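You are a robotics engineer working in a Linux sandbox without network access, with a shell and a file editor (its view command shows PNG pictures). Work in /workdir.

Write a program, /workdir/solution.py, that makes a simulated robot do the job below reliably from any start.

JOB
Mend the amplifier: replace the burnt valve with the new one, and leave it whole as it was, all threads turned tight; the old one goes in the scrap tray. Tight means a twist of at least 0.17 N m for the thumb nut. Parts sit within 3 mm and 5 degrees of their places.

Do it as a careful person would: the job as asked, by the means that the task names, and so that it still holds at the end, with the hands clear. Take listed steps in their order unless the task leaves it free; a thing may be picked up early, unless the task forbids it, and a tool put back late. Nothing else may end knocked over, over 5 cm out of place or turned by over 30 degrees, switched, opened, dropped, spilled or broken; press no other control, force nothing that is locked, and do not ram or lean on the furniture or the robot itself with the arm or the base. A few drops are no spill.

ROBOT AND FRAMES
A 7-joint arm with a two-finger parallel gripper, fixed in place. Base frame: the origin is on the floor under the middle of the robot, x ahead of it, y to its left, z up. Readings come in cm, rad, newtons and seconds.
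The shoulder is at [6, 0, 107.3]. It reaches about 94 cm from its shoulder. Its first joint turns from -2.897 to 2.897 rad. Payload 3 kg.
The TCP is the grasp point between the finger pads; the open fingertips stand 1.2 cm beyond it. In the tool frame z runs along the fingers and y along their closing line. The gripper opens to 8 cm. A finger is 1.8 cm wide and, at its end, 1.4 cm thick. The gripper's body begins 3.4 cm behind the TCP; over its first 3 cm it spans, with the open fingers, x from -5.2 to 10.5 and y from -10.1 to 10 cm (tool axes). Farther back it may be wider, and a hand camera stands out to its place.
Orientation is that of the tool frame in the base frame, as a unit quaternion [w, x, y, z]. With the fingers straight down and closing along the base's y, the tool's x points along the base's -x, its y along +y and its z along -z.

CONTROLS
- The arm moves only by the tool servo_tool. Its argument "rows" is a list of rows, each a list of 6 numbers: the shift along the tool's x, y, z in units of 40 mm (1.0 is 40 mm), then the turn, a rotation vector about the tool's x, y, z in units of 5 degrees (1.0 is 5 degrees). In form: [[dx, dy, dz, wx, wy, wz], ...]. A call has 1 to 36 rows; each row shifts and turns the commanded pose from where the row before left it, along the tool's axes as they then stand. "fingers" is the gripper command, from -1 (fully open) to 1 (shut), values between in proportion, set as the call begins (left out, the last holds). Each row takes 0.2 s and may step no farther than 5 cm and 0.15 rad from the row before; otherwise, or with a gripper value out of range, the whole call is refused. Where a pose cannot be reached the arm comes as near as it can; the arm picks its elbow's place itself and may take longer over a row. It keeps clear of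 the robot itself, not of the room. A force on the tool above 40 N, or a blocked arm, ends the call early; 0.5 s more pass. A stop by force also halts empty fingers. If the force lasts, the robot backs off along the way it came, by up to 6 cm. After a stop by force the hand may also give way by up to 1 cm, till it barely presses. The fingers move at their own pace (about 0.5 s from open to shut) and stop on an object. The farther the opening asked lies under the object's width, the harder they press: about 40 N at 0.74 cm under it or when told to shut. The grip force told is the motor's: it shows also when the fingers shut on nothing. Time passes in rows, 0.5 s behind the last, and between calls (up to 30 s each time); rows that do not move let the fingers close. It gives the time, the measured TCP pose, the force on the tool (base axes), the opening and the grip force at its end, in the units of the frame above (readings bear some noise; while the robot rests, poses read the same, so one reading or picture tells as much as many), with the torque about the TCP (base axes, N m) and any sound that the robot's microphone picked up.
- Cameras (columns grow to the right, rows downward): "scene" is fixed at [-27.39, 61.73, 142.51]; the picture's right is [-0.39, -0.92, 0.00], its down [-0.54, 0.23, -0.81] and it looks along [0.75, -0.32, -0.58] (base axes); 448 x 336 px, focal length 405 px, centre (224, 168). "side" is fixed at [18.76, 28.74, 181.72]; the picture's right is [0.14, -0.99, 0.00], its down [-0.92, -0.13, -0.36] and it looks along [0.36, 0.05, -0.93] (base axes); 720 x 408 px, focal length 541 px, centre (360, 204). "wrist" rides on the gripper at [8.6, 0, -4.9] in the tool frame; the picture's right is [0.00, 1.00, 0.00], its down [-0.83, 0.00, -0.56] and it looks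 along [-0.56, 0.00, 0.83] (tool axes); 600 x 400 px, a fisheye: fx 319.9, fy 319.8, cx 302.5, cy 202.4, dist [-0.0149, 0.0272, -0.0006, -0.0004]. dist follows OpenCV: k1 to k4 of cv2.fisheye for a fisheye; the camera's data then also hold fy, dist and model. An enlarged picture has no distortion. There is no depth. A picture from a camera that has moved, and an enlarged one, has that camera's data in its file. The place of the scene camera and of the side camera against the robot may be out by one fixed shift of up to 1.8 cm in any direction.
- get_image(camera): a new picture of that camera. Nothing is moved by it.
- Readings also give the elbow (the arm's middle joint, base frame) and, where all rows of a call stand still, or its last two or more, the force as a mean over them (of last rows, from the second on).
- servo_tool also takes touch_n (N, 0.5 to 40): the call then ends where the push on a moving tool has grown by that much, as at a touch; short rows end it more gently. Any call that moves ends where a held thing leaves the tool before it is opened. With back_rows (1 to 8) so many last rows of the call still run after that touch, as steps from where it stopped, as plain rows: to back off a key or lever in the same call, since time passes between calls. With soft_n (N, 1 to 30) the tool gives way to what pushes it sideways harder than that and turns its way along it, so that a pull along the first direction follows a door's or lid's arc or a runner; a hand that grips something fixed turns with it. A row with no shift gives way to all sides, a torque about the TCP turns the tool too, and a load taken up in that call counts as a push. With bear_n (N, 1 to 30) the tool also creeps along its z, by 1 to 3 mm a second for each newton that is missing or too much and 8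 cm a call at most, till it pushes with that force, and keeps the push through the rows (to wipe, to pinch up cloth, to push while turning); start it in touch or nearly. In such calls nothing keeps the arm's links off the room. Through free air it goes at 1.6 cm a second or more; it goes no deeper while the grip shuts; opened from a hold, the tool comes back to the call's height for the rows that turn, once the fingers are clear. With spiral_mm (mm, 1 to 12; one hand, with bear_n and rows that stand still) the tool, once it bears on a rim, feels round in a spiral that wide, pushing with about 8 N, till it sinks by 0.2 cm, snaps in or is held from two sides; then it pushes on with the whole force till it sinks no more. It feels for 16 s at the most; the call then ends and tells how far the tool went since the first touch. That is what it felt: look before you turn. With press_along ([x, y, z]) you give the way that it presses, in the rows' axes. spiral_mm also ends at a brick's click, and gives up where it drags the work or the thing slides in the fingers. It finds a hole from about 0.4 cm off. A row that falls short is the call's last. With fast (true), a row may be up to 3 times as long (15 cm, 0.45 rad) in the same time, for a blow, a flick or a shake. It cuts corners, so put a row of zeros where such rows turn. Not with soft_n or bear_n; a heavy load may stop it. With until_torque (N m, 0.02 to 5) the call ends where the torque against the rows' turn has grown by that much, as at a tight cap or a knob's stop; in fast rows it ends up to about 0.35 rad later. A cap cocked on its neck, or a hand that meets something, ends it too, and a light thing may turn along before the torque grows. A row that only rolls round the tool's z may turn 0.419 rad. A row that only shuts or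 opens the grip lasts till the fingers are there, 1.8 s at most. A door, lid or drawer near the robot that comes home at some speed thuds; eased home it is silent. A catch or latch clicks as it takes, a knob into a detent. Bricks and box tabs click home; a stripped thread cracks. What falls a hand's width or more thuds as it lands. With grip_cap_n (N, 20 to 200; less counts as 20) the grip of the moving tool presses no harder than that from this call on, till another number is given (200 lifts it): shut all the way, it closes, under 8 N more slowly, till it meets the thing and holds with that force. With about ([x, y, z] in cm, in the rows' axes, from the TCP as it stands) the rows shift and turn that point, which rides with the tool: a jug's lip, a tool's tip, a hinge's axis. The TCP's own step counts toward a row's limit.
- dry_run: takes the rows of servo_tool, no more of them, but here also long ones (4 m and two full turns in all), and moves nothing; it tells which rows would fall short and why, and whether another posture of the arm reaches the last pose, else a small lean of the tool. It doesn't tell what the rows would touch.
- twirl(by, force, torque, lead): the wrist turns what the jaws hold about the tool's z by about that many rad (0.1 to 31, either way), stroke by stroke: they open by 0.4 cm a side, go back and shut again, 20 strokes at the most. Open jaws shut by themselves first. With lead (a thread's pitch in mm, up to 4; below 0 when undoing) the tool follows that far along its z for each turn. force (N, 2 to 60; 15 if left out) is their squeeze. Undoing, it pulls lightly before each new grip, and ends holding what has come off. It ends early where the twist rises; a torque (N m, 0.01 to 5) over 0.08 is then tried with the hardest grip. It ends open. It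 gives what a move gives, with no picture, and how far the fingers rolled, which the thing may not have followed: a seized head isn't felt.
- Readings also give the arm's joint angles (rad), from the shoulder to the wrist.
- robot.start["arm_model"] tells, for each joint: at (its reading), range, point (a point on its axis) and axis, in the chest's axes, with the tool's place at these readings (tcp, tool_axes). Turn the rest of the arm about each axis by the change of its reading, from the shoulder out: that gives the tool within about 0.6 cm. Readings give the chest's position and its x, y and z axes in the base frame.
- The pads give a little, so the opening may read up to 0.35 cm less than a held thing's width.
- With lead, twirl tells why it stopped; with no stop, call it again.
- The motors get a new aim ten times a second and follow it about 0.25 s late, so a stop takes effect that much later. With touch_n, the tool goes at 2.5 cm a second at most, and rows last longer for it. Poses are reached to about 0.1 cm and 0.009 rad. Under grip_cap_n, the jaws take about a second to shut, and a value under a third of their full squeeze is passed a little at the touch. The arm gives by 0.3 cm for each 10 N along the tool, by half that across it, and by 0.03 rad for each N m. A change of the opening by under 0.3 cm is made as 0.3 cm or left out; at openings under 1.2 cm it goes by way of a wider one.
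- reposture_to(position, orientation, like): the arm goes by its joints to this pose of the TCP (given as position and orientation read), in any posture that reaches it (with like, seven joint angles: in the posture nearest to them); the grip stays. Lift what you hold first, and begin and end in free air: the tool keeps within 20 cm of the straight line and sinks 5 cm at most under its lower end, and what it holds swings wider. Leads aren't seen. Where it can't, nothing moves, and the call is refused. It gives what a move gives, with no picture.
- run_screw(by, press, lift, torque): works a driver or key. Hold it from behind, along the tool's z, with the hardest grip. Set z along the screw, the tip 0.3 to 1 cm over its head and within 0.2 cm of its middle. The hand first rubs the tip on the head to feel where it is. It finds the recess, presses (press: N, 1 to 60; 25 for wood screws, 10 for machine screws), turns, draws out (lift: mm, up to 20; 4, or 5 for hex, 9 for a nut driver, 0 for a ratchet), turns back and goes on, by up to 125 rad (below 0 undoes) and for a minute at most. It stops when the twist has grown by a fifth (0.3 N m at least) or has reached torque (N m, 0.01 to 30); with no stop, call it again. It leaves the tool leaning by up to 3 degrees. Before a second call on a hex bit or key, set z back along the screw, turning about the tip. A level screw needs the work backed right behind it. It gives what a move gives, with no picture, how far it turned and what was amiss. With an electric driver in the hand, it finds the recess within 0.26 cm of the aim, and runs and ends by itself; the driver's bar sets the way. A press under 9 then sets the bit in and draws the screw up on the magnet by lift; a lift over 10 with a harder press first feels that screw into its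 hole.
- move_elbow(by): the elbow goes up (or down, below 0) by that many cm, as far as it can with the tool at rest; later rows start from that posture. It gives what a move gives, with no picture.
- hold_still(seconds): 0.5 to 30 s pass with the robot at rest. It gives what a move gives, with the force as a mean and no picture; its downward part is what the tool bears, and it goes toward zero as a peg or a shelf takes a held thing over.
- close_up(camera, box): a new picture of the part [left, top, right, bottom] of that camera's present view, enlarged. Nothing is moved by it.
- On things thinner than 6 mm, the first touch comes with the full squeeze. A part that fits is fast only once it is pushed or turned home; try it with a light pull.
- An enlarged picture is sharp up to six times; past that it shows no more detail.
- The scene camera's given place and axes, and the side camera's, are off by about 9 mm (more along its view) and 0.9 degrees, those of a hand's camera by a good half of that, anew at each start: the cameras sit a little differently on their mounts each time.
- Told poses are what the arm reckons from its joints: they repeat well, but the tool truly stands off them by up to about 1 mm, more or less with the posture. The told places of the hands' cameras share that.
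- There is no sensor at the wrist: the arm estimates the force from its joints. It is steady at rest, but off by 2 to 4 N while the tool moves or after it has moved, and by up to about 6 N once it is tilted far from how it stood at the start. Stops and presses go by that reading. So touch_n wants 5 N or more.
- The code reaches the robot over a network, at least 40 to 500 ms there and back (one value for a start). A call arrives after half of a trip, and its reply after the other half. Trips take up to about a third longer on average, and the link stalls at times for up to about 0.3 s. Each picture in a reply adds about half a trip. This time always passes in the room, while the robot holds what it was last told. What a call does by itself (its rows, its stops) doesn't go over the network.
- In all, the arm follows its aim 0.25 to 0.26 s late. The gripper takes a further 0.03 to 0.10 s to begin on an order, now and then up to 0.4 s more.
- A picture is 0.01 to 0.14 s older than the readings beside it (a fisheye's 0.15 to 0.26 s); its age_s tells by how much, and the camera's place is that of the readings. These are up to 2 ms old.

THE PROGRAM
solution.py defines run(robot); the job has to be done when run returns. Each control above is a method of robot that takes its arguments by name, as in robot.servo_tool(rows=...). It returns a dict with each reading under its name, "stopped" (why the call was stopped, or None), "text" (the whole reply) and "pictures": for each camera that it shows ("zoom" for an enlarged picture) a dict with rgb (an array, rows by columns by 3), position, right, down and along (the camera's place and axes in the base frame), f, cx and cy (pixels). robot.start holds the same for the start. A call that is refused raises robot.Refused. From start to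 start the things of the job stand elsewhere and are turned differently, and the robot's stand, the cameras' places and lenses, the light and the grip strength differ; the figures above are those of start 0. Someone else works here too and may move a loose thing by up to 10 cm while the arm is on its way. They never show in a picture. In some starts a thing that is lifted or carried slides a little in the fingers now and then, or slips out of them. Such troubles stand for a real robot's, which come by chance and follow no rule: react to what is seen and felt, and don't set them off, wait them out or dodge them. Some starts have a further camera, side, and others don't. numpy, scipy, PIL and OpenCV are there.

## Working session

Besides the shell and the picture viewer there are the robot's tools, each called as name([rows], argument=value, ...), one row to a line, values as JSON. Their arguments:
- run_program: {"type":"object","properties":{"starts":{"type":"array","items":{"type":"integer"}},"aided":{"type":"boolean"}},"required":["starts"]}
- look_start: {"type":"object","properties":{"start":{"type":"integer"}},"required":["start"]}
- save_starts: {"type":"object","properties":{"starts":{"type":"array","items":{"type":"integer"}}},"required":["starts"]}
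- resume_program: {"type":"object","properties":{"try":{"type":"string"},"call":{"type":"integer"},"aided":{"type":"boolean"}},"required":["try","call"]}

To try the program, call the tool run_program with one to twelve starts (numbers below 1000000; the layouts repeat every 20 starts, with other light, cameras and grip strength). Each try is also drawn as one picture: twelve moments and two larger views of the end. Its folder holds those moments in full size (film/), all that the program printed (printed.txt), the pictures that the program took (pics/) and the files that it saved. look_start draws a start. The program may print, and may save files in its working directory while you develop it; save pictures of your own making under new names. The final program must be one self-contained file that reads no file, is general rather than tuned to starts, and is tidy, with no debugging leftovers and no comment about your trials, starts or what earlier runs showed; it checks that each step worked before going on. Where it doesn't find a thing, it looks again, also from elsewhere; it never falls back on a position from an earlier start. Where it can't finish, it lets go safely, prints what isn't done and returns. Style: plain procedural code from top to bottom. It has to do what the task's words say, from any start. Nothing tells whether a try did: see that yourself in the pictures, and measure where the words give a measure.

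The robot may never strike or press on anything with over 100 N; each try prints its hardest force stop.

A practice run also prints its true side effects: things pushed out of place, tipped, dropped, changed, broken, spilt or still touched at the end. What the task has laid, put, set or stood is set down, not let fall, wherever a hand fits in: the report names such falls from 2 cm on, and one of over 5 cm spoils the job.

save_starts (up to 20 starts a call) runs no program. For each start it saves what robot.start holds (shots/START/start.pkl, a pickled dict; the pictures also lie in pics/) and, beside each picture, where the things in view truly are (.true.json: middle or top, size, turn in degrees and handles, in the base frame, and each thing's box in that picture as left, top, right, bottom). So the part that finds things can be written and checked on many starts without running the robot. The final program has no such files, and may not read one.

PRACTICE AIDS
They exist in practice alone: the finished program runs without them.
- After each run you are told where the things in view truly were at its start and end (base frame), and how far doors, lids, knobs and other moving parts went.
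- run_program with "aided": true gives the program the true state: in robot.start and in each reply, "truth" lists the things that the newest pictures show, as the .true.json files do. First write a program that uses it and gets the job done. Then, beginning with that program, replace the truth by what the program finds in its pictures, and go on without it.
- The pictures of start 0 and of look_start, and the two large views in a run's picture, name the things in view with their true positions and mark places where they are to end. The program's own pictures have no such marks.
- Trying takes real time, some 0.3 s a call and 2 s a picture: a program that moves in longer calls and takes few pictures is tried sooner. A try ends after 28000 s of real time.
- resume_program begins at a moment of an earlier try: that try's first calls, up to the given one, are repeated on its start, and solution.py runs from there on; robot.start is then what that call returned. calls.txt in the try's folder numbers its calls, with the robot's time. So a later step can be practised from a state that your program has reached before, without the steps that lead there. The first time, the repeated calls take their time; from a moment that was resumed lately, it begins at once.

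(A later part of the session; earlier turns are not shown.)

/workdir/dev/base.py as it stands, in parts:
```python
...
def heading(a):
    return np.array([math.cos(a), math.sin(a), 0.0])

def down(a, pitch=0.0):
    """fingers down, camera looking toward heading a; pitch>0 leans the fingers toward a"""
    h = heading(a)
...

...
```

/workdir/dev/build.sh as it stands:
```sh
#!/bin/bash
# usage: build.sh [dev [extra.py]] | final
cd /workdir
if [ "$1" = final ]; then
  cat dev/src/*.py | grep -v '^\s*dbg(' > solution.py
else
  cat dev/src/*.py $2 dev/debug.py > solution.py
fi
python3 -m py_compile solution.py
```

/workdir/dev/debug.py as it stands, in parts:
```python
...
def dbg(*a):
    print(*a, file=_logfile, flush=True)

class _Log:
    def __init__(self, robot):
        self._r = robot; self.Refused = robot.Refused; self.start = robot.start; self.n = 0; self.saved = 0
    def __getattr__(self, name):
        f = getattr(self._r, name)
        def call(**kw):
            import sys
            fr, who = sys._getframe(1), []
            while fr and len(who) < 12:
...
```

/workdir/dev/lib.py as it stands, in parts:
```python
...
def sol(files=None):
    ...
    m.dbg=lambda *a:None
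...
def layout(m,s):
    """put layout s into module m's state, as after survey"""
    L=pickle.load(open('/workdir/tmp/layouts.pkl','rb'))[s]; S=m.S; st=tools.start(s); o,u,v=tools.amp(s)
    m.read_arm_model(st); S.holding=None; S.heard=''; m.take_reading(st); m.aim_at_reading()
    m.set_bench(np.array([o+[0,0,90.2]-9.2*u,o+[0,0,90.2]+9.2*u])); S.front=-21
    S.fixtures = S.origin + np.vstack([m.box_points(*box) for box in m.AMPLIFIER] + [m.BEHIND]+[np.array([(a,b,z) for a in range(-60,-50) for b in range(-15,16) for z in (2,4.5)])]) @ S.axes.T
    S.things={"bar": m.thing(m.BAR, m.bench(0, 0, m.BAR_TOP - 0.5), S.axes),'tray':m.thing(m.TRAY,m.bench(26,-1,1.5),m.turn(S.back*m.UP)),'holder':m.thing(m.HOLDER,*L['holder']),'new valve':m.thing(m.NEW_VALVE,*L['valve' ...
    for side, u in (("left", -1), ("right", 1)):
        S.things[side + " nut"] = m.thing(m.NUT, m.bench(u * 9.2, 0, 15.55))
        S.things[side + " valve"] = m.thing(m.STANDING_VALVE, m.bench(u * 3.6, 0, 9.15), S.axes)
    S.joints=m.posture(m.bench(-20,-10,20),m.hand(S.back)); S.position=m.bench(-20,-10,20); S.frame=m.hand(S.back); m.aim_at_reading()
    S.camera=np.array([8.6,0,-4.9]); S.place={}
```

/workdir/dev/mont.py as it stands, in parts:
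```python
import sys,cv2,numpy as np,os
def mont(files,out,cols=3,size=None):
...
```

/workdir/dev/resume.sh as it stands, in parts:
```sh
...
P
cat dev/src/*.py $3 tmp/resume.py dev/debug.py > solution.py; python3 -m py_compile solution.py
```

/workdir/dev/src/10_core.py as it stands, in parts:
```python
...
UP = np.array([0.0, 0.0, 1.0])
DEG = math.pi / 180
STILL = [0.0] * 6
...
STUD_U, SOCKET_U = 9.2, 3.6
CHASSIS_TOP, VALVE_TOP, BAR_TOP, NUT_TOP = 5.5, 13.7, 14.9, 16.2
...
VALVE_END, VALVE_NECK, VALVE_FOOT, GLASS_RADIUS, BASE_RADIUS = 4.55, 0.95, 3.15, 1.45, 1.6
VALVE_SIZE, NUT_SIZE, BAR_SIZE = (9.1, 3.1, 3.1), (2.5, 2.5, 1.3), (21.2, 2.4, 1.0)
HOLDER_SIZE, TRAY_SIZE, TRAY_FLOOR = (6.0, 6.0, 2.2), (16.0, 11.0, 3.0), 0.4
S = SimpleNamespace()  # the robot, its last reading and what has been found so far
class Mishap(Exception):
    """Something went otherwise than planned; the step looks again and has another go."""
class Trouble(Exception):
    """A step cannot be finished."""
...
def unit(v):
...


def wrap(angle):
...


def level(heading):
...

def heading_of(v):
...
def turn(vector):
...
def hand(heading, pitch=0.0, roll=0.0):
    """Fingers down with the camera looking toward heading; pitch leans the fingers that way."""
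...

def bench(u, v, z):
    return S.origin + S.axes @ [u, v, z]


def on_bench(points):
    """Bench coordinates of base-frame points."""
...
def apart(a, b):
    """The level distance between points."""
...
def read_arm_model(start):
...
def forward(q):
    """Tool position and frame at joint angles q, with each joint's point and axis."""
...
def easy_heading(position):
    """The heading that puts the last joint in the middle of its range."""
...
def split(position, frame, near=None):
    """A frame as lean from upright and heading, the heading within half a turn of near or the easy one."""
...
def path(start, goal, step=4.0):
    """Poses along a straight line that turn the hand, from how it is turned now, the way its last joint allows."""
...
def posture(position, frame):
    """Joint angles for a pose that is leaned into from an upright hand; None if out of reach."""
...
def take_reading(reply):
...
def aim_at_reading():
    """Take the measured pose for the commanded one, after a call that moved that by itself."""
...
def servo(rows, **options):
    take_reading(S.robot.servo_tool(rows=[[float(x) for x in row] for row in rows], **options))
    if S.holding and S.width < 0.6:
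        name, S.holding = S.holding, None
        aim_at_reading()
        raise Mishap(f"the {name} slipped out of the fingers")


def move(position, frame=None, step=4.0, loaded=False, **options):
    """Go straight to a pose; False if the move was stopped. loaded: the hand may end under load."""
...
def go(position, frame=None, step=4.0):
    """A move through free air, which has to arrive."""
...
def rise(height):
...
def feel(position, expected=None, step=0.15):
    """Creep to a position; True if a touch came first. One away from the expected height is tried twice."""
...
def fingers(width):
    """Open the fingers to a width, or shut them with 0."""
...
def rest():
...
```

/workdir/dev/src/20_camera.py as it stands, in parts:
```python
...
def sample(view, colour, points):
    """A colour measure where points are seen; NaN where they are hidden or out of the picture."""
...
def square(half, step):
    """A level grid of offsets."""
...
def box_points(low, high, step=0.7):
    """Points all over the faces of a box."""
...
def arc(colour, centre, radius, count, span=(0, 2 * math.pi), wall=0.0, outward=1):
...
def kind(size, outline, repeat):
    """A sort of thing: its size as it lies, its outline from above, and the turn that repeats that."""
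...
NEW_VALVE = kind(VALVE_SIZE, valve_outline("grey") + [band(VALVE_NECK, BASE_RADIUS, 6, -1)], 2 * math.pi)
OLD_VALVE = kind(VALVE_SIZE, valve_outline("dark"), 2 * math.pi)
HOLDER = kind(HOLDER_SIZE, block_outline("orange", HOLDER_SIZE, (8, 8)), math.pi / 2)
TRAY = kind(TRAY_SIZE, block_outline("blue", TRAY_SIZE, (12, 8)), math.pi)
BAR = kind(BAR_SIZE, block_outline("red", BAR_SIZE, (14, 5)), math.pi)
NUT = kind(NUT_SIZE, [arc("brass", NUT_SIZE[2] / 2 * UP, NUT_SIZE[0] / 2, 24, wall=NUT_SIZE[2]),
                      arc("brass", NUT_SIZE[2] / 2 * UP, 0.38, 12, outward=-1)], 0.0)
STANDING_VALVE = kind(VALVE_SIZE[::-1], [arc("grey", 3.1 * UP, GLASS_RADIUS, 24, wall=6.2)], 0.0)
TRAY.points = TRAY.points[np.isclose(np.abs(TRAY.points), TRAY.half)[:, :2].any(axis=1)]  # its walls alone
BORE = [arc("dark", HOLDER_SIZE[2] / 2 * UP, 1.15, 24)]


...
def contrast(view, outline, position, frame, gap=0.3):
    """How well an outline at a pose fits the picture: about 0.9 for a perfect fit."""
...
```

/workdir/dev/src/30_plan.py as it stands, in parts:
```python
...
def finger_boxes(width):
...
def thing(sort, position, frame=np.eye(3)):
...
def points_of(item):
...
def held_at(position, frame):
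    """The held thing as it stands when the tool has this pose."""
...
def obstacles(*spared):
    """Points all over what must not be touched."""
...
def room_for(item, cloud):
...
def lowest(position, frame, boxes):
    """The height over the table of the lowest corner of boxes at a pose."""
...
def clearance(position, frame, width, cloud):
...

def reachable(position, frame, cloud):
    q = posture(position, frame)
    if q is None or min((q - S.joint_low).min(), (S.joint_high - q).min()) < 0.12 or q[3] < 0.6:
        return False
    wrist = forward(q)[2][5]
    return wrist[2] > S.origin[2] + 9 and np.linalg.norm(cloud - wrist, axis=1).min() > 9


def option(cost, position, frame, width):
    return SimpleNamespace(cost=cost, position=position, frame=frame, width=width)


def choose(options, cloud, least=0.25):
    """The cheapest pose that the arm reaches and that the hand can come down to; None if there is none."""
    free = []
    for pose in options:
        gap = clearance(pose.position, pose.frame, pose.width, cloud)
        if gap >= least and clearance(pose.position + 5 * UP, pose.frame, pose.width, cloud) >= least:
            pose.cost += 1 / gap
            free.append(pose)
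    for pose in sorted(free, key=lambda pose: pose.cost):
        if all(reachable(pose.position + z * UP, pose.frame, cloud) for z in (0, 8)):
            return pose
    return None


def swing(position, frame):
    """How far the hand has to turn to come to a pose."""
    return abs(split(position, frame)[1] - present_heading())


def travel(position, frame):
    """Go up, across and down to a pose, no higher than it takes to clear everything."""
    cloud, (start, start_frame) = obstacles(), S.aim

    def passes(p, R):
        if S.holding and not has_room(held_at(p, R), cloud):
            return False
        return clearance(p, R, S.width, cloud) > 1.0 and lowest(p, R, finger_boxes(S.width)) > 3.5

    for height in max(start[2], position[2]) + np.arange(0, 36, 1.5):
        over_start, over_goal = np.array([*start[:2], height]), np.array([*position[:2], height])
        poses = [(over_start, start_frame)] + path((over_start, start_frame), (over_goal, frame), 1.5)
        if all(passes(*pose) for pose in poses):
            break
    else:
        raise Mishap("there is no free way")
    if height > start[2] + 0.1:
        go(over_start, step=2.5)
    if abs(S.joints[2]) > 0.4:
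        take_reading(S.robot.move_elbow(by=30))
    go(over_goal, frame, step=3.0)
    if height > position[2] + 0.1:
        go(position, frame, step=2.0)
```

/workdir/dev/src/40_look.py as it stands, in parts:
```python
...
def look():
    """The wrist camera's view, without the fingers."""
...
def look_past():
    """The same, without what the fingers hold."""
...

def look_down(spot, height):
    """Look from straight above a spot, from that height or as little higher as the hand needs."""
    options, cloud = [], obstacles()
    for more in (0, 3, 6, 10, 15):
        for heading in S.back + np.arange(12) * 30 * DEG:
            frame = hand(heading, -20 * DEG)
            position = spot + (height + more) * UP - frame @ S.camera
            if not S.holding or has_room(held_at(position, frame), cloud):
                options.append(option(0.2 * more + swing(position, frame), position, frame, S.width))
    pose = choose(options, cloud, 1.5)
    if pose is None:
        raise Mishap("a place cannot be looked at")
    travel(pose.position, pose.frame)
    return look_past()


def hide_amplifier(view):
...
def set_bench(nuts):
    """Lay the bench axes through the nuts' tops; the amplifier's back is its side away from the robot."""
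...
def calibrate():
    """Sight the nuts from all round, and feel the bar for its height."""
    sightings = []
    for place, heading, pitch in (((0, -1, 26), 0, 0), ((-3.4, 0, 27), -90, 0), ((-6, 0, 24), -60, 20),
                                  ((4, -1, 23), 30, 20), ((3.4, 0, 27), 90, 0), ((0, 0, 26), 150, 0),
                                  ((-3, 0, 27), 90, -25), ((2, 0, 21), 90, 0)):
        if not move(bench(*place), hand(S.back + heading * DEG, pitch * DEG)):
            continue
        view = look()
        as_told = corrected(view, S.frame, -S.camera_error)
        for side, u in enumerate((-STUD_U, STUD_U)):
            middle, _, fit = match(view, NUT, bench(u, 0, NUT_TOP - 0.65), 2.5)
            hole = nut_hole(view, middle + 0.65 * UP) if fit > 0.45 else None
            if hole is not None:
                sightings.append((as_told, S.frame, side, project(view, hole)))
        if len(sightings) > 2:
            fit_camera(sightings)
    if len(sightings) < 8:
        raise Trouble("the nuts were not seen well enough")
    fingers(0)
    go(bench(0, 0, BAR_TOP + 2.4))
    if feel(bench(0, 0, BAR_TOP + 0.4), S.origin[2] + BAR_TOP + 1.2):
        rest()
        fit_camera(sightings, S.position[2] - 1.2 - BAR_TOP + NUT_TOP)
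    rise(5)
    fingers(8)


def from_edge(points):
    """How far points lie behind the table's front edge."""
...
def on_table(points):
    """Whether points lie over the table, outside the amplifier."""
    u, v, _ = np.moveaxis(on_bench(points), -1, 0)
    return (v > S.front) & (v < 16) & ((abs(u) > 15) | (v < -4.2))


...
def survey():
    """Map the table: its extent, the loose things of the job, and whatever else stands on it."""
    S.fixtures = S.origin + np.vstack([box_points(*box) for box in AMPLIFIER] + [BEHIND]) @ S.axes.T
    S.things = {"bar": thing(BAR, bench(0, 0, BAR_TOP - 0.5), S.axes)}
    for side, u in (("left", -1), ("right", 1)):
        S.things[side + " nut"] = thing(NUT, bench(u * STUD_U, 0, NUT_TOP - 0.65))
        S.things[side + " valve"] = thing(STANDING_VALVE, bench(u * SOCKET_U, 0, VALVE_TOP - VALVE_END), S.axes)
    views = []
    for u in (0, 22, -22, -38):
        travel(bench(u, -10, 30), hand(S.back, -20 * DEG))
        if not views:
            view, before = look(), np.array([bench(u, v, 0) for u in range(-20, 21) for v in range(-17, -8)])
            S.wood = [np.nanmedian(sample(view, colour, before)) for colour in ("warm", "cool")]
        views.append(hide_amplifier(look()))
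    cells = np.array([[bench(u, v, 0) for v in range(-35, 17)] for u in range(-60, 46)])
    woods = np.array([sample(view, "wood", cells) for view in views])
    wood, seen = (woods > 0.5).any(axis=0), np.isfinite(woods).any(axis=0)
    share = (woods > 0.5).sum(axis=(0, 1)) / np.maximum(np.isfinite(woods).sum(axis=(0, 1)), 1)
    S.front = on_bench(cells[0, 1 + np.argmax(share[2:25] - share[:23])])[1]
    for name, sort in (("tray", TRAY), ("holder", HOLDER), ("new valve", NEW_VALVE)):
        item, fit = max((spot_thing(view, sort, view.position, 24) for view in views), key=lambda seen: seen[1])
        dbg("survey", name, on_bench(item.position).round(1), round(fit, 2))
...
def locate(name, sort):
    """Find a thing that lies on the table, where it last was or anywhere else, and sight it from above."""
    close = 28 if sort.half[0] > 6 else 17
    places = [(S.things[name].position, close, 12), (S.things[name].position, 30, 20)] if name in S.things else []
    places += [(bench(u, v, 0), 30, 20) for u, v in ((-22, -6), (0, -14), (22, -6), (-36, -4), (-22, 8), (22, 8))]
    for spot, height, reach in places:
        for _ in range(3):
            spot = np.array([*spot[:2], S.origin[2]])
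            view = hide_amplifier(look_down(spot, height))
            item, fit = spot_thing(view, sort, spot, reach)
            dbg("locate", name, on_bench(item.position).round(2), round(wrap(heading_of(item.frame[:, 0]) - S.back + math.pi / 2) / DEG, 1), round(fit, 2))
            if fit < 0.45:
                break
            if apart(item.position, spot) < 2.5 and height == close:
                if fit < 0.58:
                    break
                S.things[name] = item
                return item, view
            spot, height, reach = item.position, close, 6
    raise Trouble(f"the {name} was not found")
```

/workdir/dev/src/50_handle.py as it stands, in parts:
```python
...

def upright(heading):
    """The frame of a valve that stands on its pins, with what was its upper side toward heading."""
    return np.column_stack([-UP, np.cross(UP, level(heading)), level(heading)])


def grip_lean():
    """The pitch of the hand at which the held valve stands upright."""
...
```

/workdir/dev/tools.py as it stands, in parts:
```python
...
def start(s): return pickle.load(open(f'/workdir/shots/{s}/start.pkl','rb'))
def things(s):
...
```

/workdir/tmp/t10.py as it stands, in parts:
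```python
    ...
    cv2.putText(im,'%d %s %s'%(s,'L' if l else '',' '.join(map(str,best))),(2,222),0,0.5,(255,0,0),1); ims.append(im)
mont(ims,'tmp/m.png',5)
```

```bash
cd /workdir && cp -r dev/src dev/src_ctx3 && python3 - <<'P'
import re
def sub(f,a,b,n=1):
    s=open(f).read(); assert s.count(a)>=1,(f,a); open(f,'w').write(s.replace(a,b) if n==0 else s.replace(a,b,n))
f='dev/src/30_plan.py'
s=open(f).read()
i=s.index('def reachable'); j=s.index('def option')
s=s[:i]+'''def reachable(position, frame, cloud=None):
    """Whether the arm comes to a pose short of its joints' ends, with its wrist clear."""
    q = posture(position, frame)
    if q is None or min((q - S.joint_low).min(), (S.joint_high - q).min()) < 0.12 or q[3] < 0.6:
        return False
    wrist = forward(q)[2][5]
    return wrist[2] > S.origin[2] + 9 and (cloud is None or np.linalg.norm(cloud - wrist, axis=1).min() > 9)


'''+s[j:]
i=s.index('def choose'); j=s.index('def swing')
s=s[:i]+'''def usable(options, cloud, least=0.25):
    """The poses that the arm reaches and that the hand can come down to, the cheapest first."""
    free = []
    for pose in options:
        gap = clearance(pose.position, pose.frame, pose.width, cloud)
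        if gap >= least and clearance(pose.position + 5 * UP, pose.frame, pose.width, cloud) >= least:
            free.append((pose.cost + 1 / gap, pose))
    for _, pose in sorted(free, key=lambda pair: pair[0]):
        if all(reachable(pose.position + z * UP, pose.frame, cloud) for z in (0, 8)):
            yield pose


def choose(options, cloud, least=0.25):
    return next(usable(options, cloud, least), None)


'''+s[j:]
i=s.index('    for height in max(start[2]')
s=s[:i]+'''    for height in min(start[2], position[2]) + np.arange(0, 42, 1.5):
        over_start, over_goal = (np.array([*p[:2], max(height, p[2])]) for p in (start, position))
        poses = [(over_start, start_frame)] + path((over_start, start_frame), (over_goal, frame), 1.5)
        if all(passes(*pose) for pose in poses):
            break
    else:
        raise Mishap("there is no free way")
    if height > start[2] + 0.1:
        go(over_start, step=2.5)
    if abs(S.joints[2]) > 0.4:
        take_reading(S.robot.move_elbow(by=30))
    go(over_goal, frame, step=3.0)
    if height > position[2] + 0.1:
        go(position, frame, step=2.0)
'''
open(f,'w').write(s)

f='dev/src/20_camera.py'
sub(f,'''STANDING_VALVE = kind(VALVE_SIZE[::-1], [arc("grey", 3.1 * UP, GLASS_RADIUS, 24, wall=6.2)], 0.0)\n''','')
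sub(f,'''BORE = [arc("dark", HOLDER_SIZE[2] / 2 * UP, 1.15, 24)]\n''','')

f='dev/src/40_look.py'
sub(f,'''def look_down(spot, height):
    """Look from straight above a spot, from that height or as little higher as the hand needs."""''','''def look_down(spot, height, facing=None):
    """Look from straight above a spot, from that height or as little higher as the hand needs."""''')
sub(f,'''                options.append(option(0.2 * more + swing(position, frame), position, frame, S.width))''',
'''                turning = swing(position, frame) if facing is None else abs(wrap(heading - facing))
                options.append(option(0.2 * more + turning, position, frame, S.width))''')
sub(f,'''        if not move(bench(*place), hand(S.back + heading * DEG, pitch * DEG)):
            continue
        view = look()''','''        position, frame = bench(*place), hand(S.back + heading * DEG, pitch * DEG)
        if not reachable(position, frame):
            continue
        go(position, frame)
        view = look()''')
sub(f,'''thing(STANDING_VALVE, bench(u * SOCKET_U, 0, VALVE_TOP - VALVE_END), S.axes)''','''thing(NEW_VALVE, bench(u * SOCKET_U, 0, VALVE_TOP - VALVE_END), upright(S.back))''')
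sub(f,'''        travel(bench(u, -10, 30), hand(S.back, -20 * DEG))
        if not views:
            view, before = look(), np.array([bench(u, v, 0) for u in range(-20, 21) for v in range(-17, -8)])
            S.wood = [np.nanmedian(sample(view, colour, before)) for colour in ("warm", "cool")]
        views.append(hide_amplifier(look()))''','''        view = look_down(bench(u, -15, 0), 34, S.back)
        if not views:
            before = np.array([bench(u, v, 0) for u in range(-20, 21) for v in range(-17, -8)])
            S.wood = [np.nanmedian(sample(view, colour, before)) for colour in ("warm", "cool")]
            view = look()
        views.append(hide_amplifier(view))''')
f='dev/src/10_core.py'
sub(f,'''def bench(u, v, z):''','''def upright(heading):
    """The frame of a valve that stands on its pins, with what was its upper side toward heading."""
    return np.column_stack([-UP, np.cross(UP, level(heading)), level(heading)])


def bench(u, v, z):''')
P
python3 - <<'P'
import sys; sys.path.insert(0,'/workdir/dev')
from lib import *
m=sol(['/workdir/dev/src/10_core.py'])
R=m.hand(0,-20*m.DEG); print(R@[8.6,0,-4.9], np.linalg.det(m.upright(0.3)))
P
```

```text
[-6.40545784  0.          7.54586707] 0.9999999999999999
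```

```bash
cd /workdir && sed -i 's/look_down(bench(u, -15, 0), 34, S.back)/look_down(bench(u, -16, 0), 36, S.back)/' dev/src/40_look.py && cat > dev/src/50_handle.py <<'P'


# ---------------------------------------------------------------- taking and putting

def must_choose(options, *spared):
    pose = choose(options, obstacles(*spared))
    if pose is None:
        raise Mishap("the hand has no room")
    return pose


def from_above(position, headings, width):
    return [option(0.3 * swing(position, hand(heading)), position, hand(heading), width) for heading in headings]


def all_round(count=24):
    return S.back + np.arange(count) * 2 * math.pi / count


def fit_of(view, item):
    """How well a thing shows where it is thought to be."""
    frame = item.frame
    if item.sort in (NEW_VALVE, OLD_VALVE):
        side = unit(np.cross(view.position - item.position, frame[:, 0]))
        frame = np.column_stack([frame[:, 0], side, np.cross(frame[:, 0], side)])
    return contrast(view, item.sort.outline, item.position, frame)


def still_there(name):
    """Check from where the hand hovers that a loose thing has not been moved."""
    fit = fit_of(look_past(), S.things[name])
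    dbg("still there", name, round(fit, 2))
    if fit < 0.25:
        raise Mishap(f"the {name} is no longer where it was")


def reach_for(pose, name=None):
    """Bring the open fingers down round a thing; a named one is looked at once more on the way."""
    fingers(pose.width)
    travel(pose.position + 4.5 * UP, pose.frame)
    if name:
        still_there(name)
    if feel(pose.position, step=0.3):
        raise Mishap("the fingers met something on their way down")


def grip(name):
    """Shut the fingers on a thing, which has to prove as wide as it should be."""
    item = S.things[name]
    fingers(0)
    if not -0.55 < S.width - 2 * item.sort.half[1] < 0.2:
        raise Mishap(f"the {name} is not between the fingers")
    S.grip = thing(item.sort, (item.position - S.position) @ S.frame * [1, 0, 1], S.frame.T @ item.frame)
    S.holding, S.taken_with = name, S.aim[1]


def release(width):
    S.things[S.holding] = held_at(S.position, S.frame)
    fingers(width)


def pick_up(name, pose):
    reach_for(pose, name)
    grip(name)
    dbg(peek())
    rise(3)


def cross_turn(position, frame, width, cloud):
    """The hand's frame a quarter turn on, if it has room to go there; else None."""
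    for way in sorted((1, -1), key=lambda way: abs(split(position, frame)[1] + way - easy_heading(position))):
        frames = [turn(way * angle * DEG * UP) @ frame for angle in (0, 22, 45, 68, 90)]
        if all(clearance(position, frame, width, cloud) > 0.3 for frame in frames):
            return frames[-1] if reachable(position, frames[-1], cloud) else None
    return None


def pick_up_centred(name, position):
    """Take a round thing from above; gripped one way and then across, it comes to the fingers' middle."""
    cloud, width = obstacles(name), 2 * S.things[name].sort.half[1] + 1.2
    options = from_above(position, all_round(), width + 1)
    for pose in options:
        pose.across = cross_turn(position, pose.frame, width, cloud)
        pose.cost += 5 * (pose.across is None)
    pose = must_choose(options, name)
    reach_for(pose, name)
    grip(name)
    if pose.across is not None:
        centre = S.position.copy()
        release(width)
        go(centre, pose.across)
        grip(name)
        S.grip.position[0] = 0.0
    dbg("centred", pose.across is not None, peek())
    rise(3)


def ease():
    """Take the push off the tool after it has borne on something."""
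    for _ in range(4):
        rest()
        if S.force[2] < 4:
            break
        servo([[*(0.01 * S.force[2] * S.frame[2]), 0, 0, 0]])
    aim_at_reading()


def set_down(pose):
    """Lower the held thing from just over a pose till it is borne, and let go of it."""
    dbg(peek())
    feel(pose.position - 0.7 * UP, pose.position[2])
    if S.position[2] > pose.position[2] + 1.2:
        raise Mishap(f"the {S.holding} did not come to rest where it should")
    release(pose.width)
    rise(4)


def park(suits=lambda item: True):
    """Put the held thing down, lying as it lay, on a free part of the table that suits it."""
    name, cloud, load = S.holding, obstacles(), held_at(S.position, S.taken_with)
    around = cKDTree(cloud[cloud[:, 2] < S.origin[2] + 6, :2])
    spots = np.array([bench(u, v, load.sort.half[2]) for u in range(-40, 40, 2) for v in range(-21, 12)])
    options = []
    for angle in all_round(12) - split(S.position, S.taken_with)[1]:
        spin = turn(angle * UP)
        frame = spin @ S.taken_with
        feet = spots[:, None] + box_points(-load.sort.half, load.sort.half, 3.0) @ (spin @ load.frame).T
        room = np.minimum(around.query(feet[..., :2])[0], 0.8 * from_edge(feet)).min(axis=1)
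        costs = 20 / room.clip(0.1, 8) + 0.08 * apart(spots, load.position)
        if S.place["new valve"] != "amplifier" and name != "new valve":
            costs += 0.3 * np.maximum(0, 14 - apart(feet, S.things["holder"].position).min(axis=1))
        costs[room < 2.0] = np.inf
        for _ in range(25):
            best = costs.argmin()
            if np.isfinite(costs[best]):
                position = spots[best] - frame @ S.grip.position
                options.append(option(costs[best] + 0.3 * swing(position, frame), position, frame, S.width + 1.5))
            costs[apart(spots, spots[best]) < 2.5] = np.inf
    for pose in usable(options, cloud):
        if suits(held_at(pose.position, pose.frame)):
            break
    else:
        raise Mishap(f"there is no room on the table for the {name}")
    dbg("park", name, on_bench(pose.position).round(1))
    travel(pose.position + 3 * UP, pose.frame)
    set_down(pose)
P
cat > dev/src/60_fasten.py <<'P'


# ---------------------------------------------------------------- the nuts

def stud(side, z):
    return bench(side * STUD_U, 0, z)


def nut_name(side):
    return "left nut" if side < 0 else "right nut"


def twirl(**options):
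    take_reading(S.robot.twirl(**options))
    aim_at_reading()


def feel_studs():
    """Grip each nut two ways: the hand gives toward the stud, which tells where that stands."""
    tops = []
    for side in (-1, 1):
        top = stud(side, NUT_TOP)
        fingers(4.5)
        for angle in (-45, 45, -45):
            frame = hand(easy_heading(top) + angle * DEG)
            if apart(S.position, top) > 1:
                reach_for(option(0, top + 0.15 * UP, frame, 4.5))
            else:
                go(top + 0.15 * UP, frame)
            grip(nut_name(side))
            rest()
            top = top + S.frame[:, 1] * ((S.position - top) @ S.frame[:, 1]) * [1, 1, 0]
            dbg("stud", side, on_bench(top).round(3))
            fingers(4.5)
        tops.append(top)
        rise(3)
    set_bench(np.array(tops))
    dbg("studs apart", apart(*tops), S.origin, S.back / DEG)


def take_nut_off(side):
    name = nut_name(side)
    if S.place[name] == "amplifier":
        top = stud(side, NUT_TOP + 0.15)
        frame = hand(easy_heading(top))
        reach_for(option(0, top, frame, 4.0))
        for calls in range(1, 8):
            twirl(by=-31, force=20, lead=-1.0)
            if "come off" in S.stopped:
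                break
            go(top + min(0.2 * calls, 0.4) * UP, frame)
        else:
            raise Mishap(f"the {name} does not come off")
        grip(name)
        S.grip.position[2] = NUT_SIZE[2] / 2 + 0.15
        S.place[name] = "loose"
        rise(2.5)
    if S.holding:
        cloud = obstacles()
        park(lambda nut: any(cross_turn(nut.position + 0.8 * UP, hand(heading), 4, cloud) is not None
                             for heading in all_round(8)))


def put_nut_on(side):
    name = nut_name(side)
    if S.holding:
        park()
    nut = locate(name, NUT)
    pick_up_centred(name, nut.position + (NUT_SIZE[2] / 2 + 0.15) * UP)
    frame = hand(easy_heading(stud(side, 0)))
    start = stud(side, BAR_TOP + 0.6 + NUT_SIZE[2] / 2) - frame @ S.grip.position
    lower_onto(start, frame, f"the {name} does not go on its stud")
    release(3.4)
    S.place[name] = "amplifier"
    for _ in range(3):
        twirl(by=25, force=40, lead=1.0, torque=0.25)
        if S.stopped or S.position[2] < S.origin[2] + NUT_TOP + 0.1:
            break
    S.things[name] = thing(NUT, stud(side, NUT_TOP - NUT_SIZE[2] / 2))
    fingers(4.0)
    rise(3)


def lower_onto(seat, frame, complaint):
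    """Lower the held thing over a stud or two, feeling round for them if it comes to rest too high."""
    travel(seat + 3 * UP, frame)
    dbg(peek())
    feel(seat - 0.3 * UP, seat[2])
    if S.position[2] > seat[2] + 0.3:
        servo([STILL] * 4, bear_n=10, spiral_mm=4)
        ease()
        if S.position[2] > seat[2] + 0.45:
            raise Mishap(complaint)


def tighten(side):
    """Turn a nut with the hardest grip till the twist stands well over what the wrist reads when free."""
    name, top = nut_name(side), stud(side, NUT_TOP + 0.12)
    first = easy_heading(top) + 60 * DEG
    reach_for(option(0, top, hand(first + 10 * DEG), 4.0))
    for _ in range(12):
        go(top, hand(first + 10 * DEG))
        go(top, hand(first))
        rest()
        free = S.reading["moment"][2]
        grip(name)
        for step in range(1, 25):
            move(top, hand(first - step * 5 * DEG), loaded=True)
            twist = S.reading["moment"][2] - free
            if twist > 0.3:
                break
        dbg("twist", side, step, round(twist, 2), round(free, 2))
        fingers(4.0)
        if twist > 0.3:
            rise(3)
            return
    raise Mishap(f"the {name} does not get tight")


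# ---------------------------------------------------------------- the bar

def bar_grasps(bar):
    """Grips a little off the bar's middle, so that the camera sees the hole on its side."""
    return [pose for way in (1, -1) for pose in from_above(
        bar.position + way * 1.5 * bar.frame[:, 0] + (BAR_SIZE[2] / 2 + 0.35) * UP,
        [heading_of(-way * bar.frame[:, 0])], 4.5)]


def take_bar_off():
    if S.place["bar"] == "amplifier":
        S.things["bar"] = thing(BAR, bench(0, 0, BAR_TOP - BAR_SIZE[2] / 2), S.axes)
        reach_for(must_choose(bar_grasps(S.things["bar"]), "bar", "left valve", "right valve"))
        grip("bar")
        dbg(peek())
        S.place["bar"] = "loose"
        go(S.aim[0] + 3.5 * UP, step=0.5)
    if S.holding:
        park()


def put_bar_on():
    if S.holding:
        park()
    pick_up("bar", must_choose(bar_grasps(locate("bar", BAR)), "bar"))
    middle = bench(0, 0, BAR_TOP - BAR_SIZE[2] / 2)
    frame = min((hand(S.back + way * math.pi / 2) for way in (1, -1)),
                key=lambda frame: abs(split(middle, frame)[1] - easy_heading(middle)))
    lower_onto(middle - frame @ S.grip.position, frame, "the bar does not go on its studs")
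    release(4.5)
    S.place["bar"] = "amplifier"
    rise(4)
P
cat > dev/src/70_valves.py <<'P'


# ---------------------------------------------------------------- lying valves

def valve_grasps(valve, sides, pitches, rolls, places):
    """Grips across a lying valve. Side 1 has the camera over its pins; the first of each list is the best."""
    axis, options = valve.frame[:, 0], []
    for side, pitch, roll, along, raised, width in itertools.product(sides, pitches, rolls, places, (0.15, 0.6), (5.2, 4.2)):
        spin = turn(roll * DEG * axis)
        frame = spin @ hand(heading_of(-side * axis), pitch * DEG)
        position = valve.position + along * axis + raised * spin[:, 2]
        if lowest(position, frame, finger_boxes(width)) > S.floor(valve.position) + 0.1:
            cost = 0.04 * abs(pitch - pitches[0]) + 0.05 * abs(roll) + 0.4 * abs(along - places[0]) + raised
            options.append(option(cost + 0.5 * (5.2 - width), position, frame, width))
    return options


def lifting_grasp(valve):
    """A grip by which the lying new valve can be stood up; None if the hand has no room for one."""
    return choose(valve_grasps(valve, [1], (-45, -50, -55, -40, -35), [0], (-2.0, -2.6, -1.4)),
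                  obstacles("new valve"), 0.4)


def plain_grasp(name, valve, pitches=(0, -15, 15, -30), rolls=(0, 12, -12), least=0.3):
    return choose(valve_grasps(valve, (1, -1), pitches, rolls, (-0.3, -1.5, -2.6, 2.0)), obstacles(name), least)


def way_out(name):
    """The least straight shift, along and across a hemmed-in valve, after which it can be gripped."""
    valve, cloud = S.things[name], obstacles(name)
    room, shifts = min(room_for(valve, cloud), 0.6), []
    for way in np.arange(16) * math.pi / 8:
        for length in range(1, 15):
            shift = length * level(way)
            moved = thing(valve.sort, valve.position + valve.frame @ shift, valve.frame)
            if room_for(moved, cloud) < room - 0.05 or from_edge(points_of(moved)).min() < 1.0:
                break
            shifts.append((math.hypot(shift[0], 2 * shift[1]), shift, moved))
    for _, shift, moved in sorted(shifts, key=lambda entry: entry[0]):
        if plain_grasp(name, moved, [0], [0], 0.6) and stroke_for(name, shift):
            return shift
    raise Mishap(f"the {name} cannot be got at")


def stroke_for(name, shift):
    """Where shut fingertips start on a valve to move it part of a shift, and how far they go.
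    Under them it slides along its length, but rolls across it, half as far as they do."""
    valve, cloud = S.things[name], obstacles(name)
    shift = shift / max(1, abs(shift[0]) / 5, abs(shift[1]) / 1.8)
    stroke, options = valve.frame @ (shift * [1, 2, 0]), []
    for heading, pitch, along in itertools.product(all_round(), (0, 10, 20, 30), (-2.5, -1.2, 0.3, 2.0)):
        frame = hand(heading, pitch * DEG)
        top = [along, 0 if pitch else -shift[1] / 2, BASE_RADIUS if along > VALVE_NECK else GLASS_RADIUS]
        position = valve.position + valve.frame @ top - frame @ [0.8 if pitch else 0, 0, 1.2]
        if clearance(position + stroke - 0.3 * UP, frame, 0, cloud) > 0.3:
            cost = 0.2 * pitch + 0.3 * abs(along) + 0.1 * swing(position, frame)
            options.append(option(cost + 0.5 * abs(frame[:, 0] @ valve.frame[:, 1]), position, frame, 0))
    pose = choose(options, cloud)
    return pose and (pose, stroke)


def nudge(name):
    """Work a valve toward free room under a light press of the fingertips."""
    shift = way_out(name)
    pose, stroke = stroke_for(name, shift)
    dbg("nudge", shift.round(1), (stroke @ S.axes).round(1), "at", ((pose.position - S.things[name].position) @ S.things[name].frame).round(1), (pose.frame[:, 2] @ S.axes).round(2))
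    travel(pose.position + 4.5 * UP, pose.frame)
    still_there(name)
    fingers(0)
    go(pose.position + 1.5 * UP, step=1.0)
    if feel(pose.position - 0.5 * UP, pose.position[2]):
        move(S.aim[0] + stroke, step=0.15, loaded=True, bear_n=5, press_along=[float(x) for x in -S.frame[2]])
        aim_at_reading()
    go(S.aim[0] + 0.6 * UP, step=0.1)
    rise(3)
    fingers(8)


def grip_lean():
    """The pitch of the hand at which the held valve stands upright."""
    return math.atan2(S.grip.frame[0, 0], S.grip.frame[2, 0])


# ---------------------------------------------------------------- the old valve

def find_burnt_valve():
    """The burnt valve is the one with the darker glass."""
    view = look_down(bench(0, 0, VALVE_TOP), 18)
    shades = {side: np.nanmedian(sample(view, "dark", bench(side * SOCKET_U, 0, VALVE_TOP - 0.4) + square(0.7, 0.1)))
              for side in (-1, 1)}
    dbg("shades", shades)
    if not abs(shades[1] - shades[-1]) > 0.3:
        raise Mishap("the burnt valve cannot be told from the good one")
    S.side = max(shades, key=shades.get)
    del S.things["left valve" if S.side < 0 else "right valve"]
    S.things["old valve"] = thing(OLD_VALVE, socket(VALVE_TOP - VALVE_END), upright(S.back))
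    S.place["old valve"] = "amplifier"


def socket(z):
    return bench(S.side * SOCKET_U, 0, z)


def pull_old_valve():
    """Grip it from the front, leaning, so that the wrist can lay it down afterwards."""
    name = "old valve"
    options = [option(0.1 * (45 - pitch) + 0.5 * (z - 11.5), socket(z), hand(S.back + aside * DEG, pitch * DEG), 4.2)
               for pitch in (45, 40, 35, 30, 25) for aside in range(-60, 61, 10) for z in (11.5, 12.0, 12.4)]
    reach_for(must_choose(options, name))
    grip(name)
    dbg(peek())
    S.place[name] = "loose"
    go(S.aim[0] + 3 * UP, step=0.3)


def tray_layings(tray):
    """Poses that lay the held valve in the tray, level or with its pins a little down."""
    options, walls, lean = [], points_of(tray), grip_lean()
    for heading, dip, along in itertools.product(all_round(), (2, 10, 16, 22, 28), (-3, -1.5, 0, 1.5, 3)):
        frame = hand(heading, lean - math.copysign(90 - dip, lean) * DEG)
        height = TRAY_FLOOR - TRAY.half[2] + BASE_RADIUS + VALVE_FOOT * math.sin(dip * DEG)
        position = tray.position + along * tray.frame[:, 0] + height * UP - frame @ S.grip.position
        room = room_for(held_at(position, frame), walls)
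        if room > 0.8:
            options.append(option(0.1 * dip + 1.5 / room, position, frame, 4.2))
    return options


def in_tray(item):
    tray = S.things["tray"]
    return (abs((item.position - tray.position) @ tray.frame) < tray.sort.half - 1)[:2].all()


def scrap_old_valve():
    name = "old valve"
    tray = locate("tray", TRAY)
    if S.place[name] == "amplifier":
        pull_old_valve()
    for _ in range(10):
        if not S.holding:
            valve = locate(name, OLD_VALVE)
            if in_tray(valve):
                S.place[name] = "tray"
                return
            pose = plain_grasp(name, valve)
            if pose is None:
                nudge(name)
                continue
            pick_up(name, pose)
        pose = must_choose(tray_layings(tray))
        travel(pose.position + 3 * UP, pose.frame)
        still_there("tray")
        set_down(pose)
    raise Mishap("the old valve does not stay in the tray")


# ---------------------------------------------------------------- the new valve

def put_in_holder():
    """Stand the held new valve in the holder, trying round about if its pins miss the hole."""
    holder, options = S.things["holder"], []
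    middle = holder.position + (HOLDER.half[2] + VALVE_FOOT) * UP
    for heading in all_round():
        frame = hand(heading, grip_lean())
        position = middle - frame @ S.grip.position
        options.append(option(0.3 * swing(position, frame), position, frame, 5.0))
    pose = must_choose(options)
    travel(pose.position + 4 * UP, pose.frame)
    still_there("holder")
    ahead = heading_of(np.cross(pose.frame[:, 1], UP))
    for offset in [0 * UP] + [r * level(ahead + a * DEG) for r in (0.25, 0.5) for a in (0, 180, 60, 240, 120, 300)]:
        go(pose.position + offset + 2.2 * UP, step=1.0)
        feel(pose.position + offset - 0.6 * UP, pose.position[2])
        if S.position[2] < pose.position[2] + 0.8:
            break
        rise(0.7)
    else:
        raise Mishap("the new valve does not go into the holder")
    release(pose.width)
    S.things["new valve"] = thing(NEW_VALVE, middle, upright(ahead))
    S.place["new valve"] = "holder"
    rise(5)


def stand_new_valve():
    """Stand the new valve up in the holder; where the hand has no room for that, shift the valve first."""
    name = "new valve"
    locate("holder", HOLDER)
    for _ in range(12):
        if S.holding:
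            park(lifting_grasp)
        valve = locate(name, NEW_VALVE)
        pose = lifting_grasp(valve)
        if pose is not None:
            valve.frame = valve.frame @ turn([0, -VALVE_SLOPE, 0])
            pick_up(name, pose)
            put_in_holder()
            return
        pose = plain_grasp(name, valve)
        if pose is None:
            nudge(name)
        else:
            pick_up(name, pose)
    raise Mishap("the new valve cannot be brought to a free place")


def plug_new_valve():
    name = "new valve"
    if S.place[name] == "loose" and not S.holding:
        carry_out(stand_new_valve)
    holder = locate("holder", HOLDER)
    if S.holding:
        put_in_holder()
    valve = S.things[name]
    valve.position[:2] = holder.position[:2]
    S.place[name] = "loose"
    pick_up_centred(name, valve.position + 2.65 * UP)
    frame = hand(S.back + S.side * math.pi / 2 + 25 * DEG)
    seat = socket(VALVE_TOP - VALVE_END) - frame @ S.grip.position
    travel(seat + 3 * UP, frame)
    dbg(peek())
    feel(seat - 0.2 * UP, seat[2] + 1.05)
    for _ in range(7):
        if S.position[2] < seat[2] + 0.6:
            break
        servo([[0, 0, 0, 0, 0, 0.15]] * 12, bear_n=5, until_torque=0.15)
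    else:
        ease()
        raise Mishap("the new valve's pins do not find their holes")
    S.heard = ""
    for _ in range(3):
        servo([STILL] * 10, bear_n=28)
        if "snap" in S.heard:
            break
    ease()
    if "snap" not in S.heard:
        raise Mishap("the new valve does not snap home")
    release(4.6)
    S.place[name] = "amplifier"
    rise(5)
P
cat > dev/src/80_job.py <<'P'


# ---------------------------------------------------------------- the job

def carry_out(step, *arguments):
    """Do a step, and after a mishap get clear and do it again."""
    for _ in range(5):
        dbg("=== step", step.__name__, arguments)
        try:
            return step(*arguments)
        except Mishap as mishap:
            print(f"{mishap}; trying again")
            dbg("!!! mishap", mishap)
            reason = mishap
            if not S.holding:
                fingers(max(S.width, 4.5))
            move(S.aim[0] + 3 * UP, step=1.0)
    raise Trouble(reason)


def run(robot):
    S.robot, S.holding, S.heard = robot, None, ""
    S.wood, S.camera_error = (0.25, -0.45), np.zeros(6)
    S.place = {"left nut": "amplifier", "right nut": "amplifier", "bar": "amplifier", "new valve": "loose"}
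    take_reading(robot.start)
    aim_at_reading()
    read_arm_model(robot.start)
    S.camera = (np.array(robot.start["pictures"]["wrist"]["position"]) - S.position) @ S.frame
    try:
        for step, *arguments in ([find_amplifier], [calibrate], [survey], [stand_new_valve], [feel_studs], [take_nut_off, -1], [take_nut_off, 1],
                                 [take_bar_off], [find_burnt_valve], [scrap_old_valve], [plug_new_valve], [put_bar_on],
                                 [put_nut_on, -1], [put_nut_on, 1], [tighten, -1], [tighten, 1]):
            carry_out(step, *arguments)
        rise(10)
    except (Trouble, robot.Refused) as trouble:
        print("not done:", step.__name__, trouble)
P
python3 - <<'P'
def sub(f,a,b):
    s=open(f).read(); assert s.count(a)==1,(f,a,s.count(a)); open(f,'w').write(s.replace(a,b))
sub('dev/src/70_valves.py','> S.floor(valve.position) + 0.1:','> valve.position[2] - S.origin[2] - BASE_RADIUS + 0.15:')
sub('dev/src/10_core.py','VALVE_SIZE, NUT_SIZE','VALVE_SLOPE = 2.3 * DEG  # it lies on its fatter base\nVALVE_SIZE, NUT_SIZE')
sub('dev/src/40_look.py','return item, view\n','return item\n')
sub('dev/src/10_core.py','''        name, S.holding = S.holding, None
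''','''        name, S.holding = S.holding, None
        S.things[name] = thing(S.grip.sort, np.array([*S.position[:2], S.origin[2]]))
''')
sub('dev/src/40_look.py','''    """Whether points lie over the table, outside the amplifier."""''','''    """Whether points lie over the table, outside the amplifier."""''')
sub('dev/debug.py','class _Log:','''def peek():
    look()
    return "peek"

class _Log:''')
sub('dev/lib.py','m.thing(m.STANDING_VALVE, m.bench(u * 3.6, 0, 9.15), S.axes)','m.thing(m.NEW_VALVE, m.bench(u * 3.6, 0, 9.15), m.upright(S.back))')
sub('dev/lib.py','S.place={}',"S.place={'new valve':'loose'}")
P
cat > tmp/t11.py <<'P'
import sys,time; sys.path.insert(0,'dev')
from lib import *
m=sol(); globals().update({k:v for k,v in vars(m).items() if not k.startswith('__')})
ims=[]
for s in map(int,sys.argv[1].split(',')) if len(sys.argv)>1 else range(20):
    layout(m,s); im=np.full((230,420,3),255,np.uint8); t0=time.time()
    def px(P): b=on_bench(P); return np.stack([(b[...,0]+50)*6,(16-b[...,1])*6],-1).astype(int)
    for x,y in px(obstacles()[obstacles()[:,2]<S.origin[2]+6]): cv2.circle(im,(x,y),1,(90,90,90),-1)
    name='new valve'; txt=[]
    def draw(c): v=S.things[name]; cv2.arrowedLine(im,tuple(px(v.position-4.5*v.frame[:,0])),tuple(px(v.position+4.5*v.frame[:,0])),c,2)
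    draw((0,0,255))
    try:
      for it in range(8):
        v=S.things[name]
        if lifting_grasp(v): txt.append('L'); break
        p=plain_grasp(name,v)
        if p is None:
            sh=way_out(name); pose,st=stroke_for(name,sh); loc=st@v.frame*[1,.5,0]
            v.position=v.position+v.frame@loc; draw((255,0,0)); txt.append('n%s p%d'%(sh.round(1)[:2],round(math.acos(-pose.frame[2,2])/DEG)))
        else:
            txt.append('g%s z%s'%(((p.position-v.position)@v.frame).round(1),(p.frame[:,2]@v.frame).round(1)))
            S.position,S.frame=p.position,p.frame; S.joints=posture(p.position,p.frame); aim_at_reading(); S.width=2.8
            S.grip=thing(v.sort,(v.position-S.position)@S.frame,S.frame.T@v.frame); S.holding=name; S.taken_with=S.frame
            m.travel=lambda *a:None
            def sd(pose): S.things[name]=held_at(pose.position,pose.frame); S.holding=None
            m.set_down=sd; park(lifting_grasp); draw((0,160,0))
    except Mishap as e: txt.append(str(e))
    print(s,'%.0fs'%(time.time()-t0),' '.join(txt))
    cv2.putText(im,'%d'%s,(2,222),0,0.6,(255,0,0),2); ims.append(im)
mont(ims,'tmp/m.png',4,360)
P
python3 tmp/t11.py
```

```text
0 0s L
1 1s g[-0.3  0.   0.2] z[ 0.  0. -1.] L
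2 1s g[-0.3  0.   0.2] z[ 0.  0. -1.] L
3 1s g[-2.6 -0.   0.2] z[ 0.  0. -1.] L
4 2s n[1.8 0.8] p0 g[2.  0.  0.6] z[ 0.  0. -1.] L
5 1s g[-0.3 -0.   0.2] z[ 0.  0. -1.] L
6 1s g[-0.3  0.   0.2] z[ 0.  0. -1.] L
7 3s n[3. 0.] p0 g[ 2.  -0.   0.2] z[ 0.  0. -1.] L
8 4s n[1.9 4.6] p10 g[2.  0.1 0.6] z[-0.  -0.2 -1. ] L
9 4s n[-1.4 -1.4] p0 g[-2.6 -0.1  0.6] z[-0.   0.2 -1. ] L
10 2s n[-1.  0.] p0 g[-2.6  0.   0.2] z[ 0.  0. -1.] L
11 1s g[2.  0.  0.2] z[ 0.  0. -1.] L
12 1s g[-0.3  0.   0.2] z[ 0.  0. -1.] L
13 10s n[-0. -8.] p20 n[-0. -6.] p10 n[-0. -4.] p0 g[-0.3 -0.1  0.6] z[ 0.   0.2 -1. ] L
14 1s g[-0.3  0.   0.6] z[ 0.  0. -1.] L
15 0s L
16 8s n[-2.3 -5.5] p10 n[-1.5 -3.7] p0 g[-2.6 -0.1  0.6] z[ 0.   0.2 -1. ] L
17 2s g[-2.6  0.   0.2] z[ 0.  0. -1.] L
18 3s n[-5.  0.] p0 g[-2.6  0.   0.2] z[ 0.  0. -1.] L
19 1s g[-1.5  0.   0.6] z[-0.5  0.  -0.9] L
```

View /workdir/tmp/m.png

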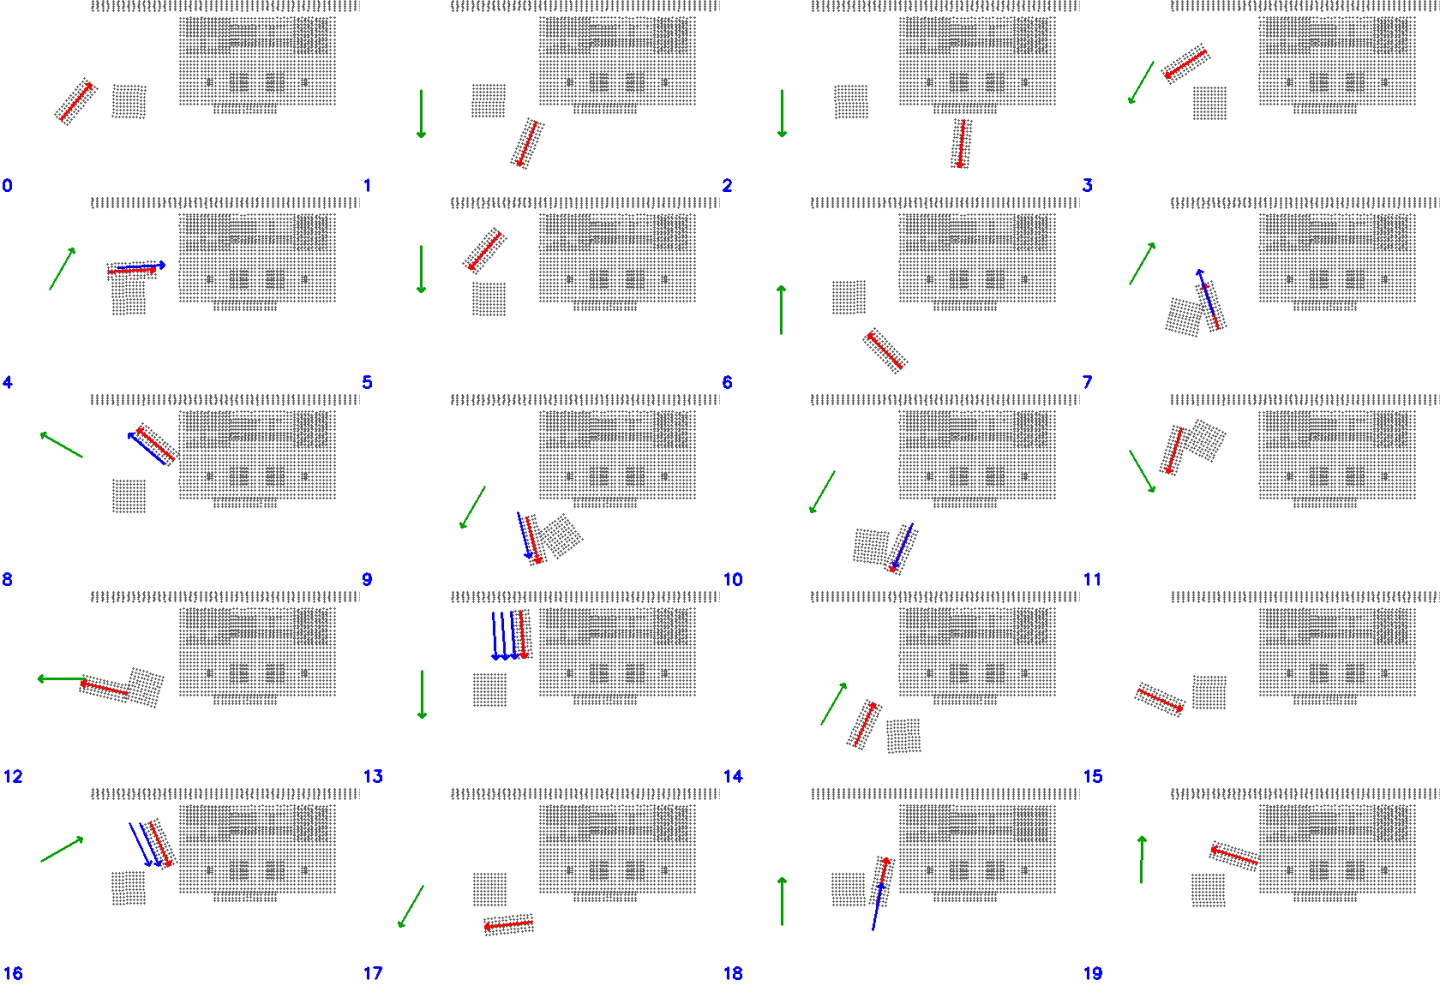

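```bash
cd /workdir && dev/build.sh dev
```

```text
(no output)
```

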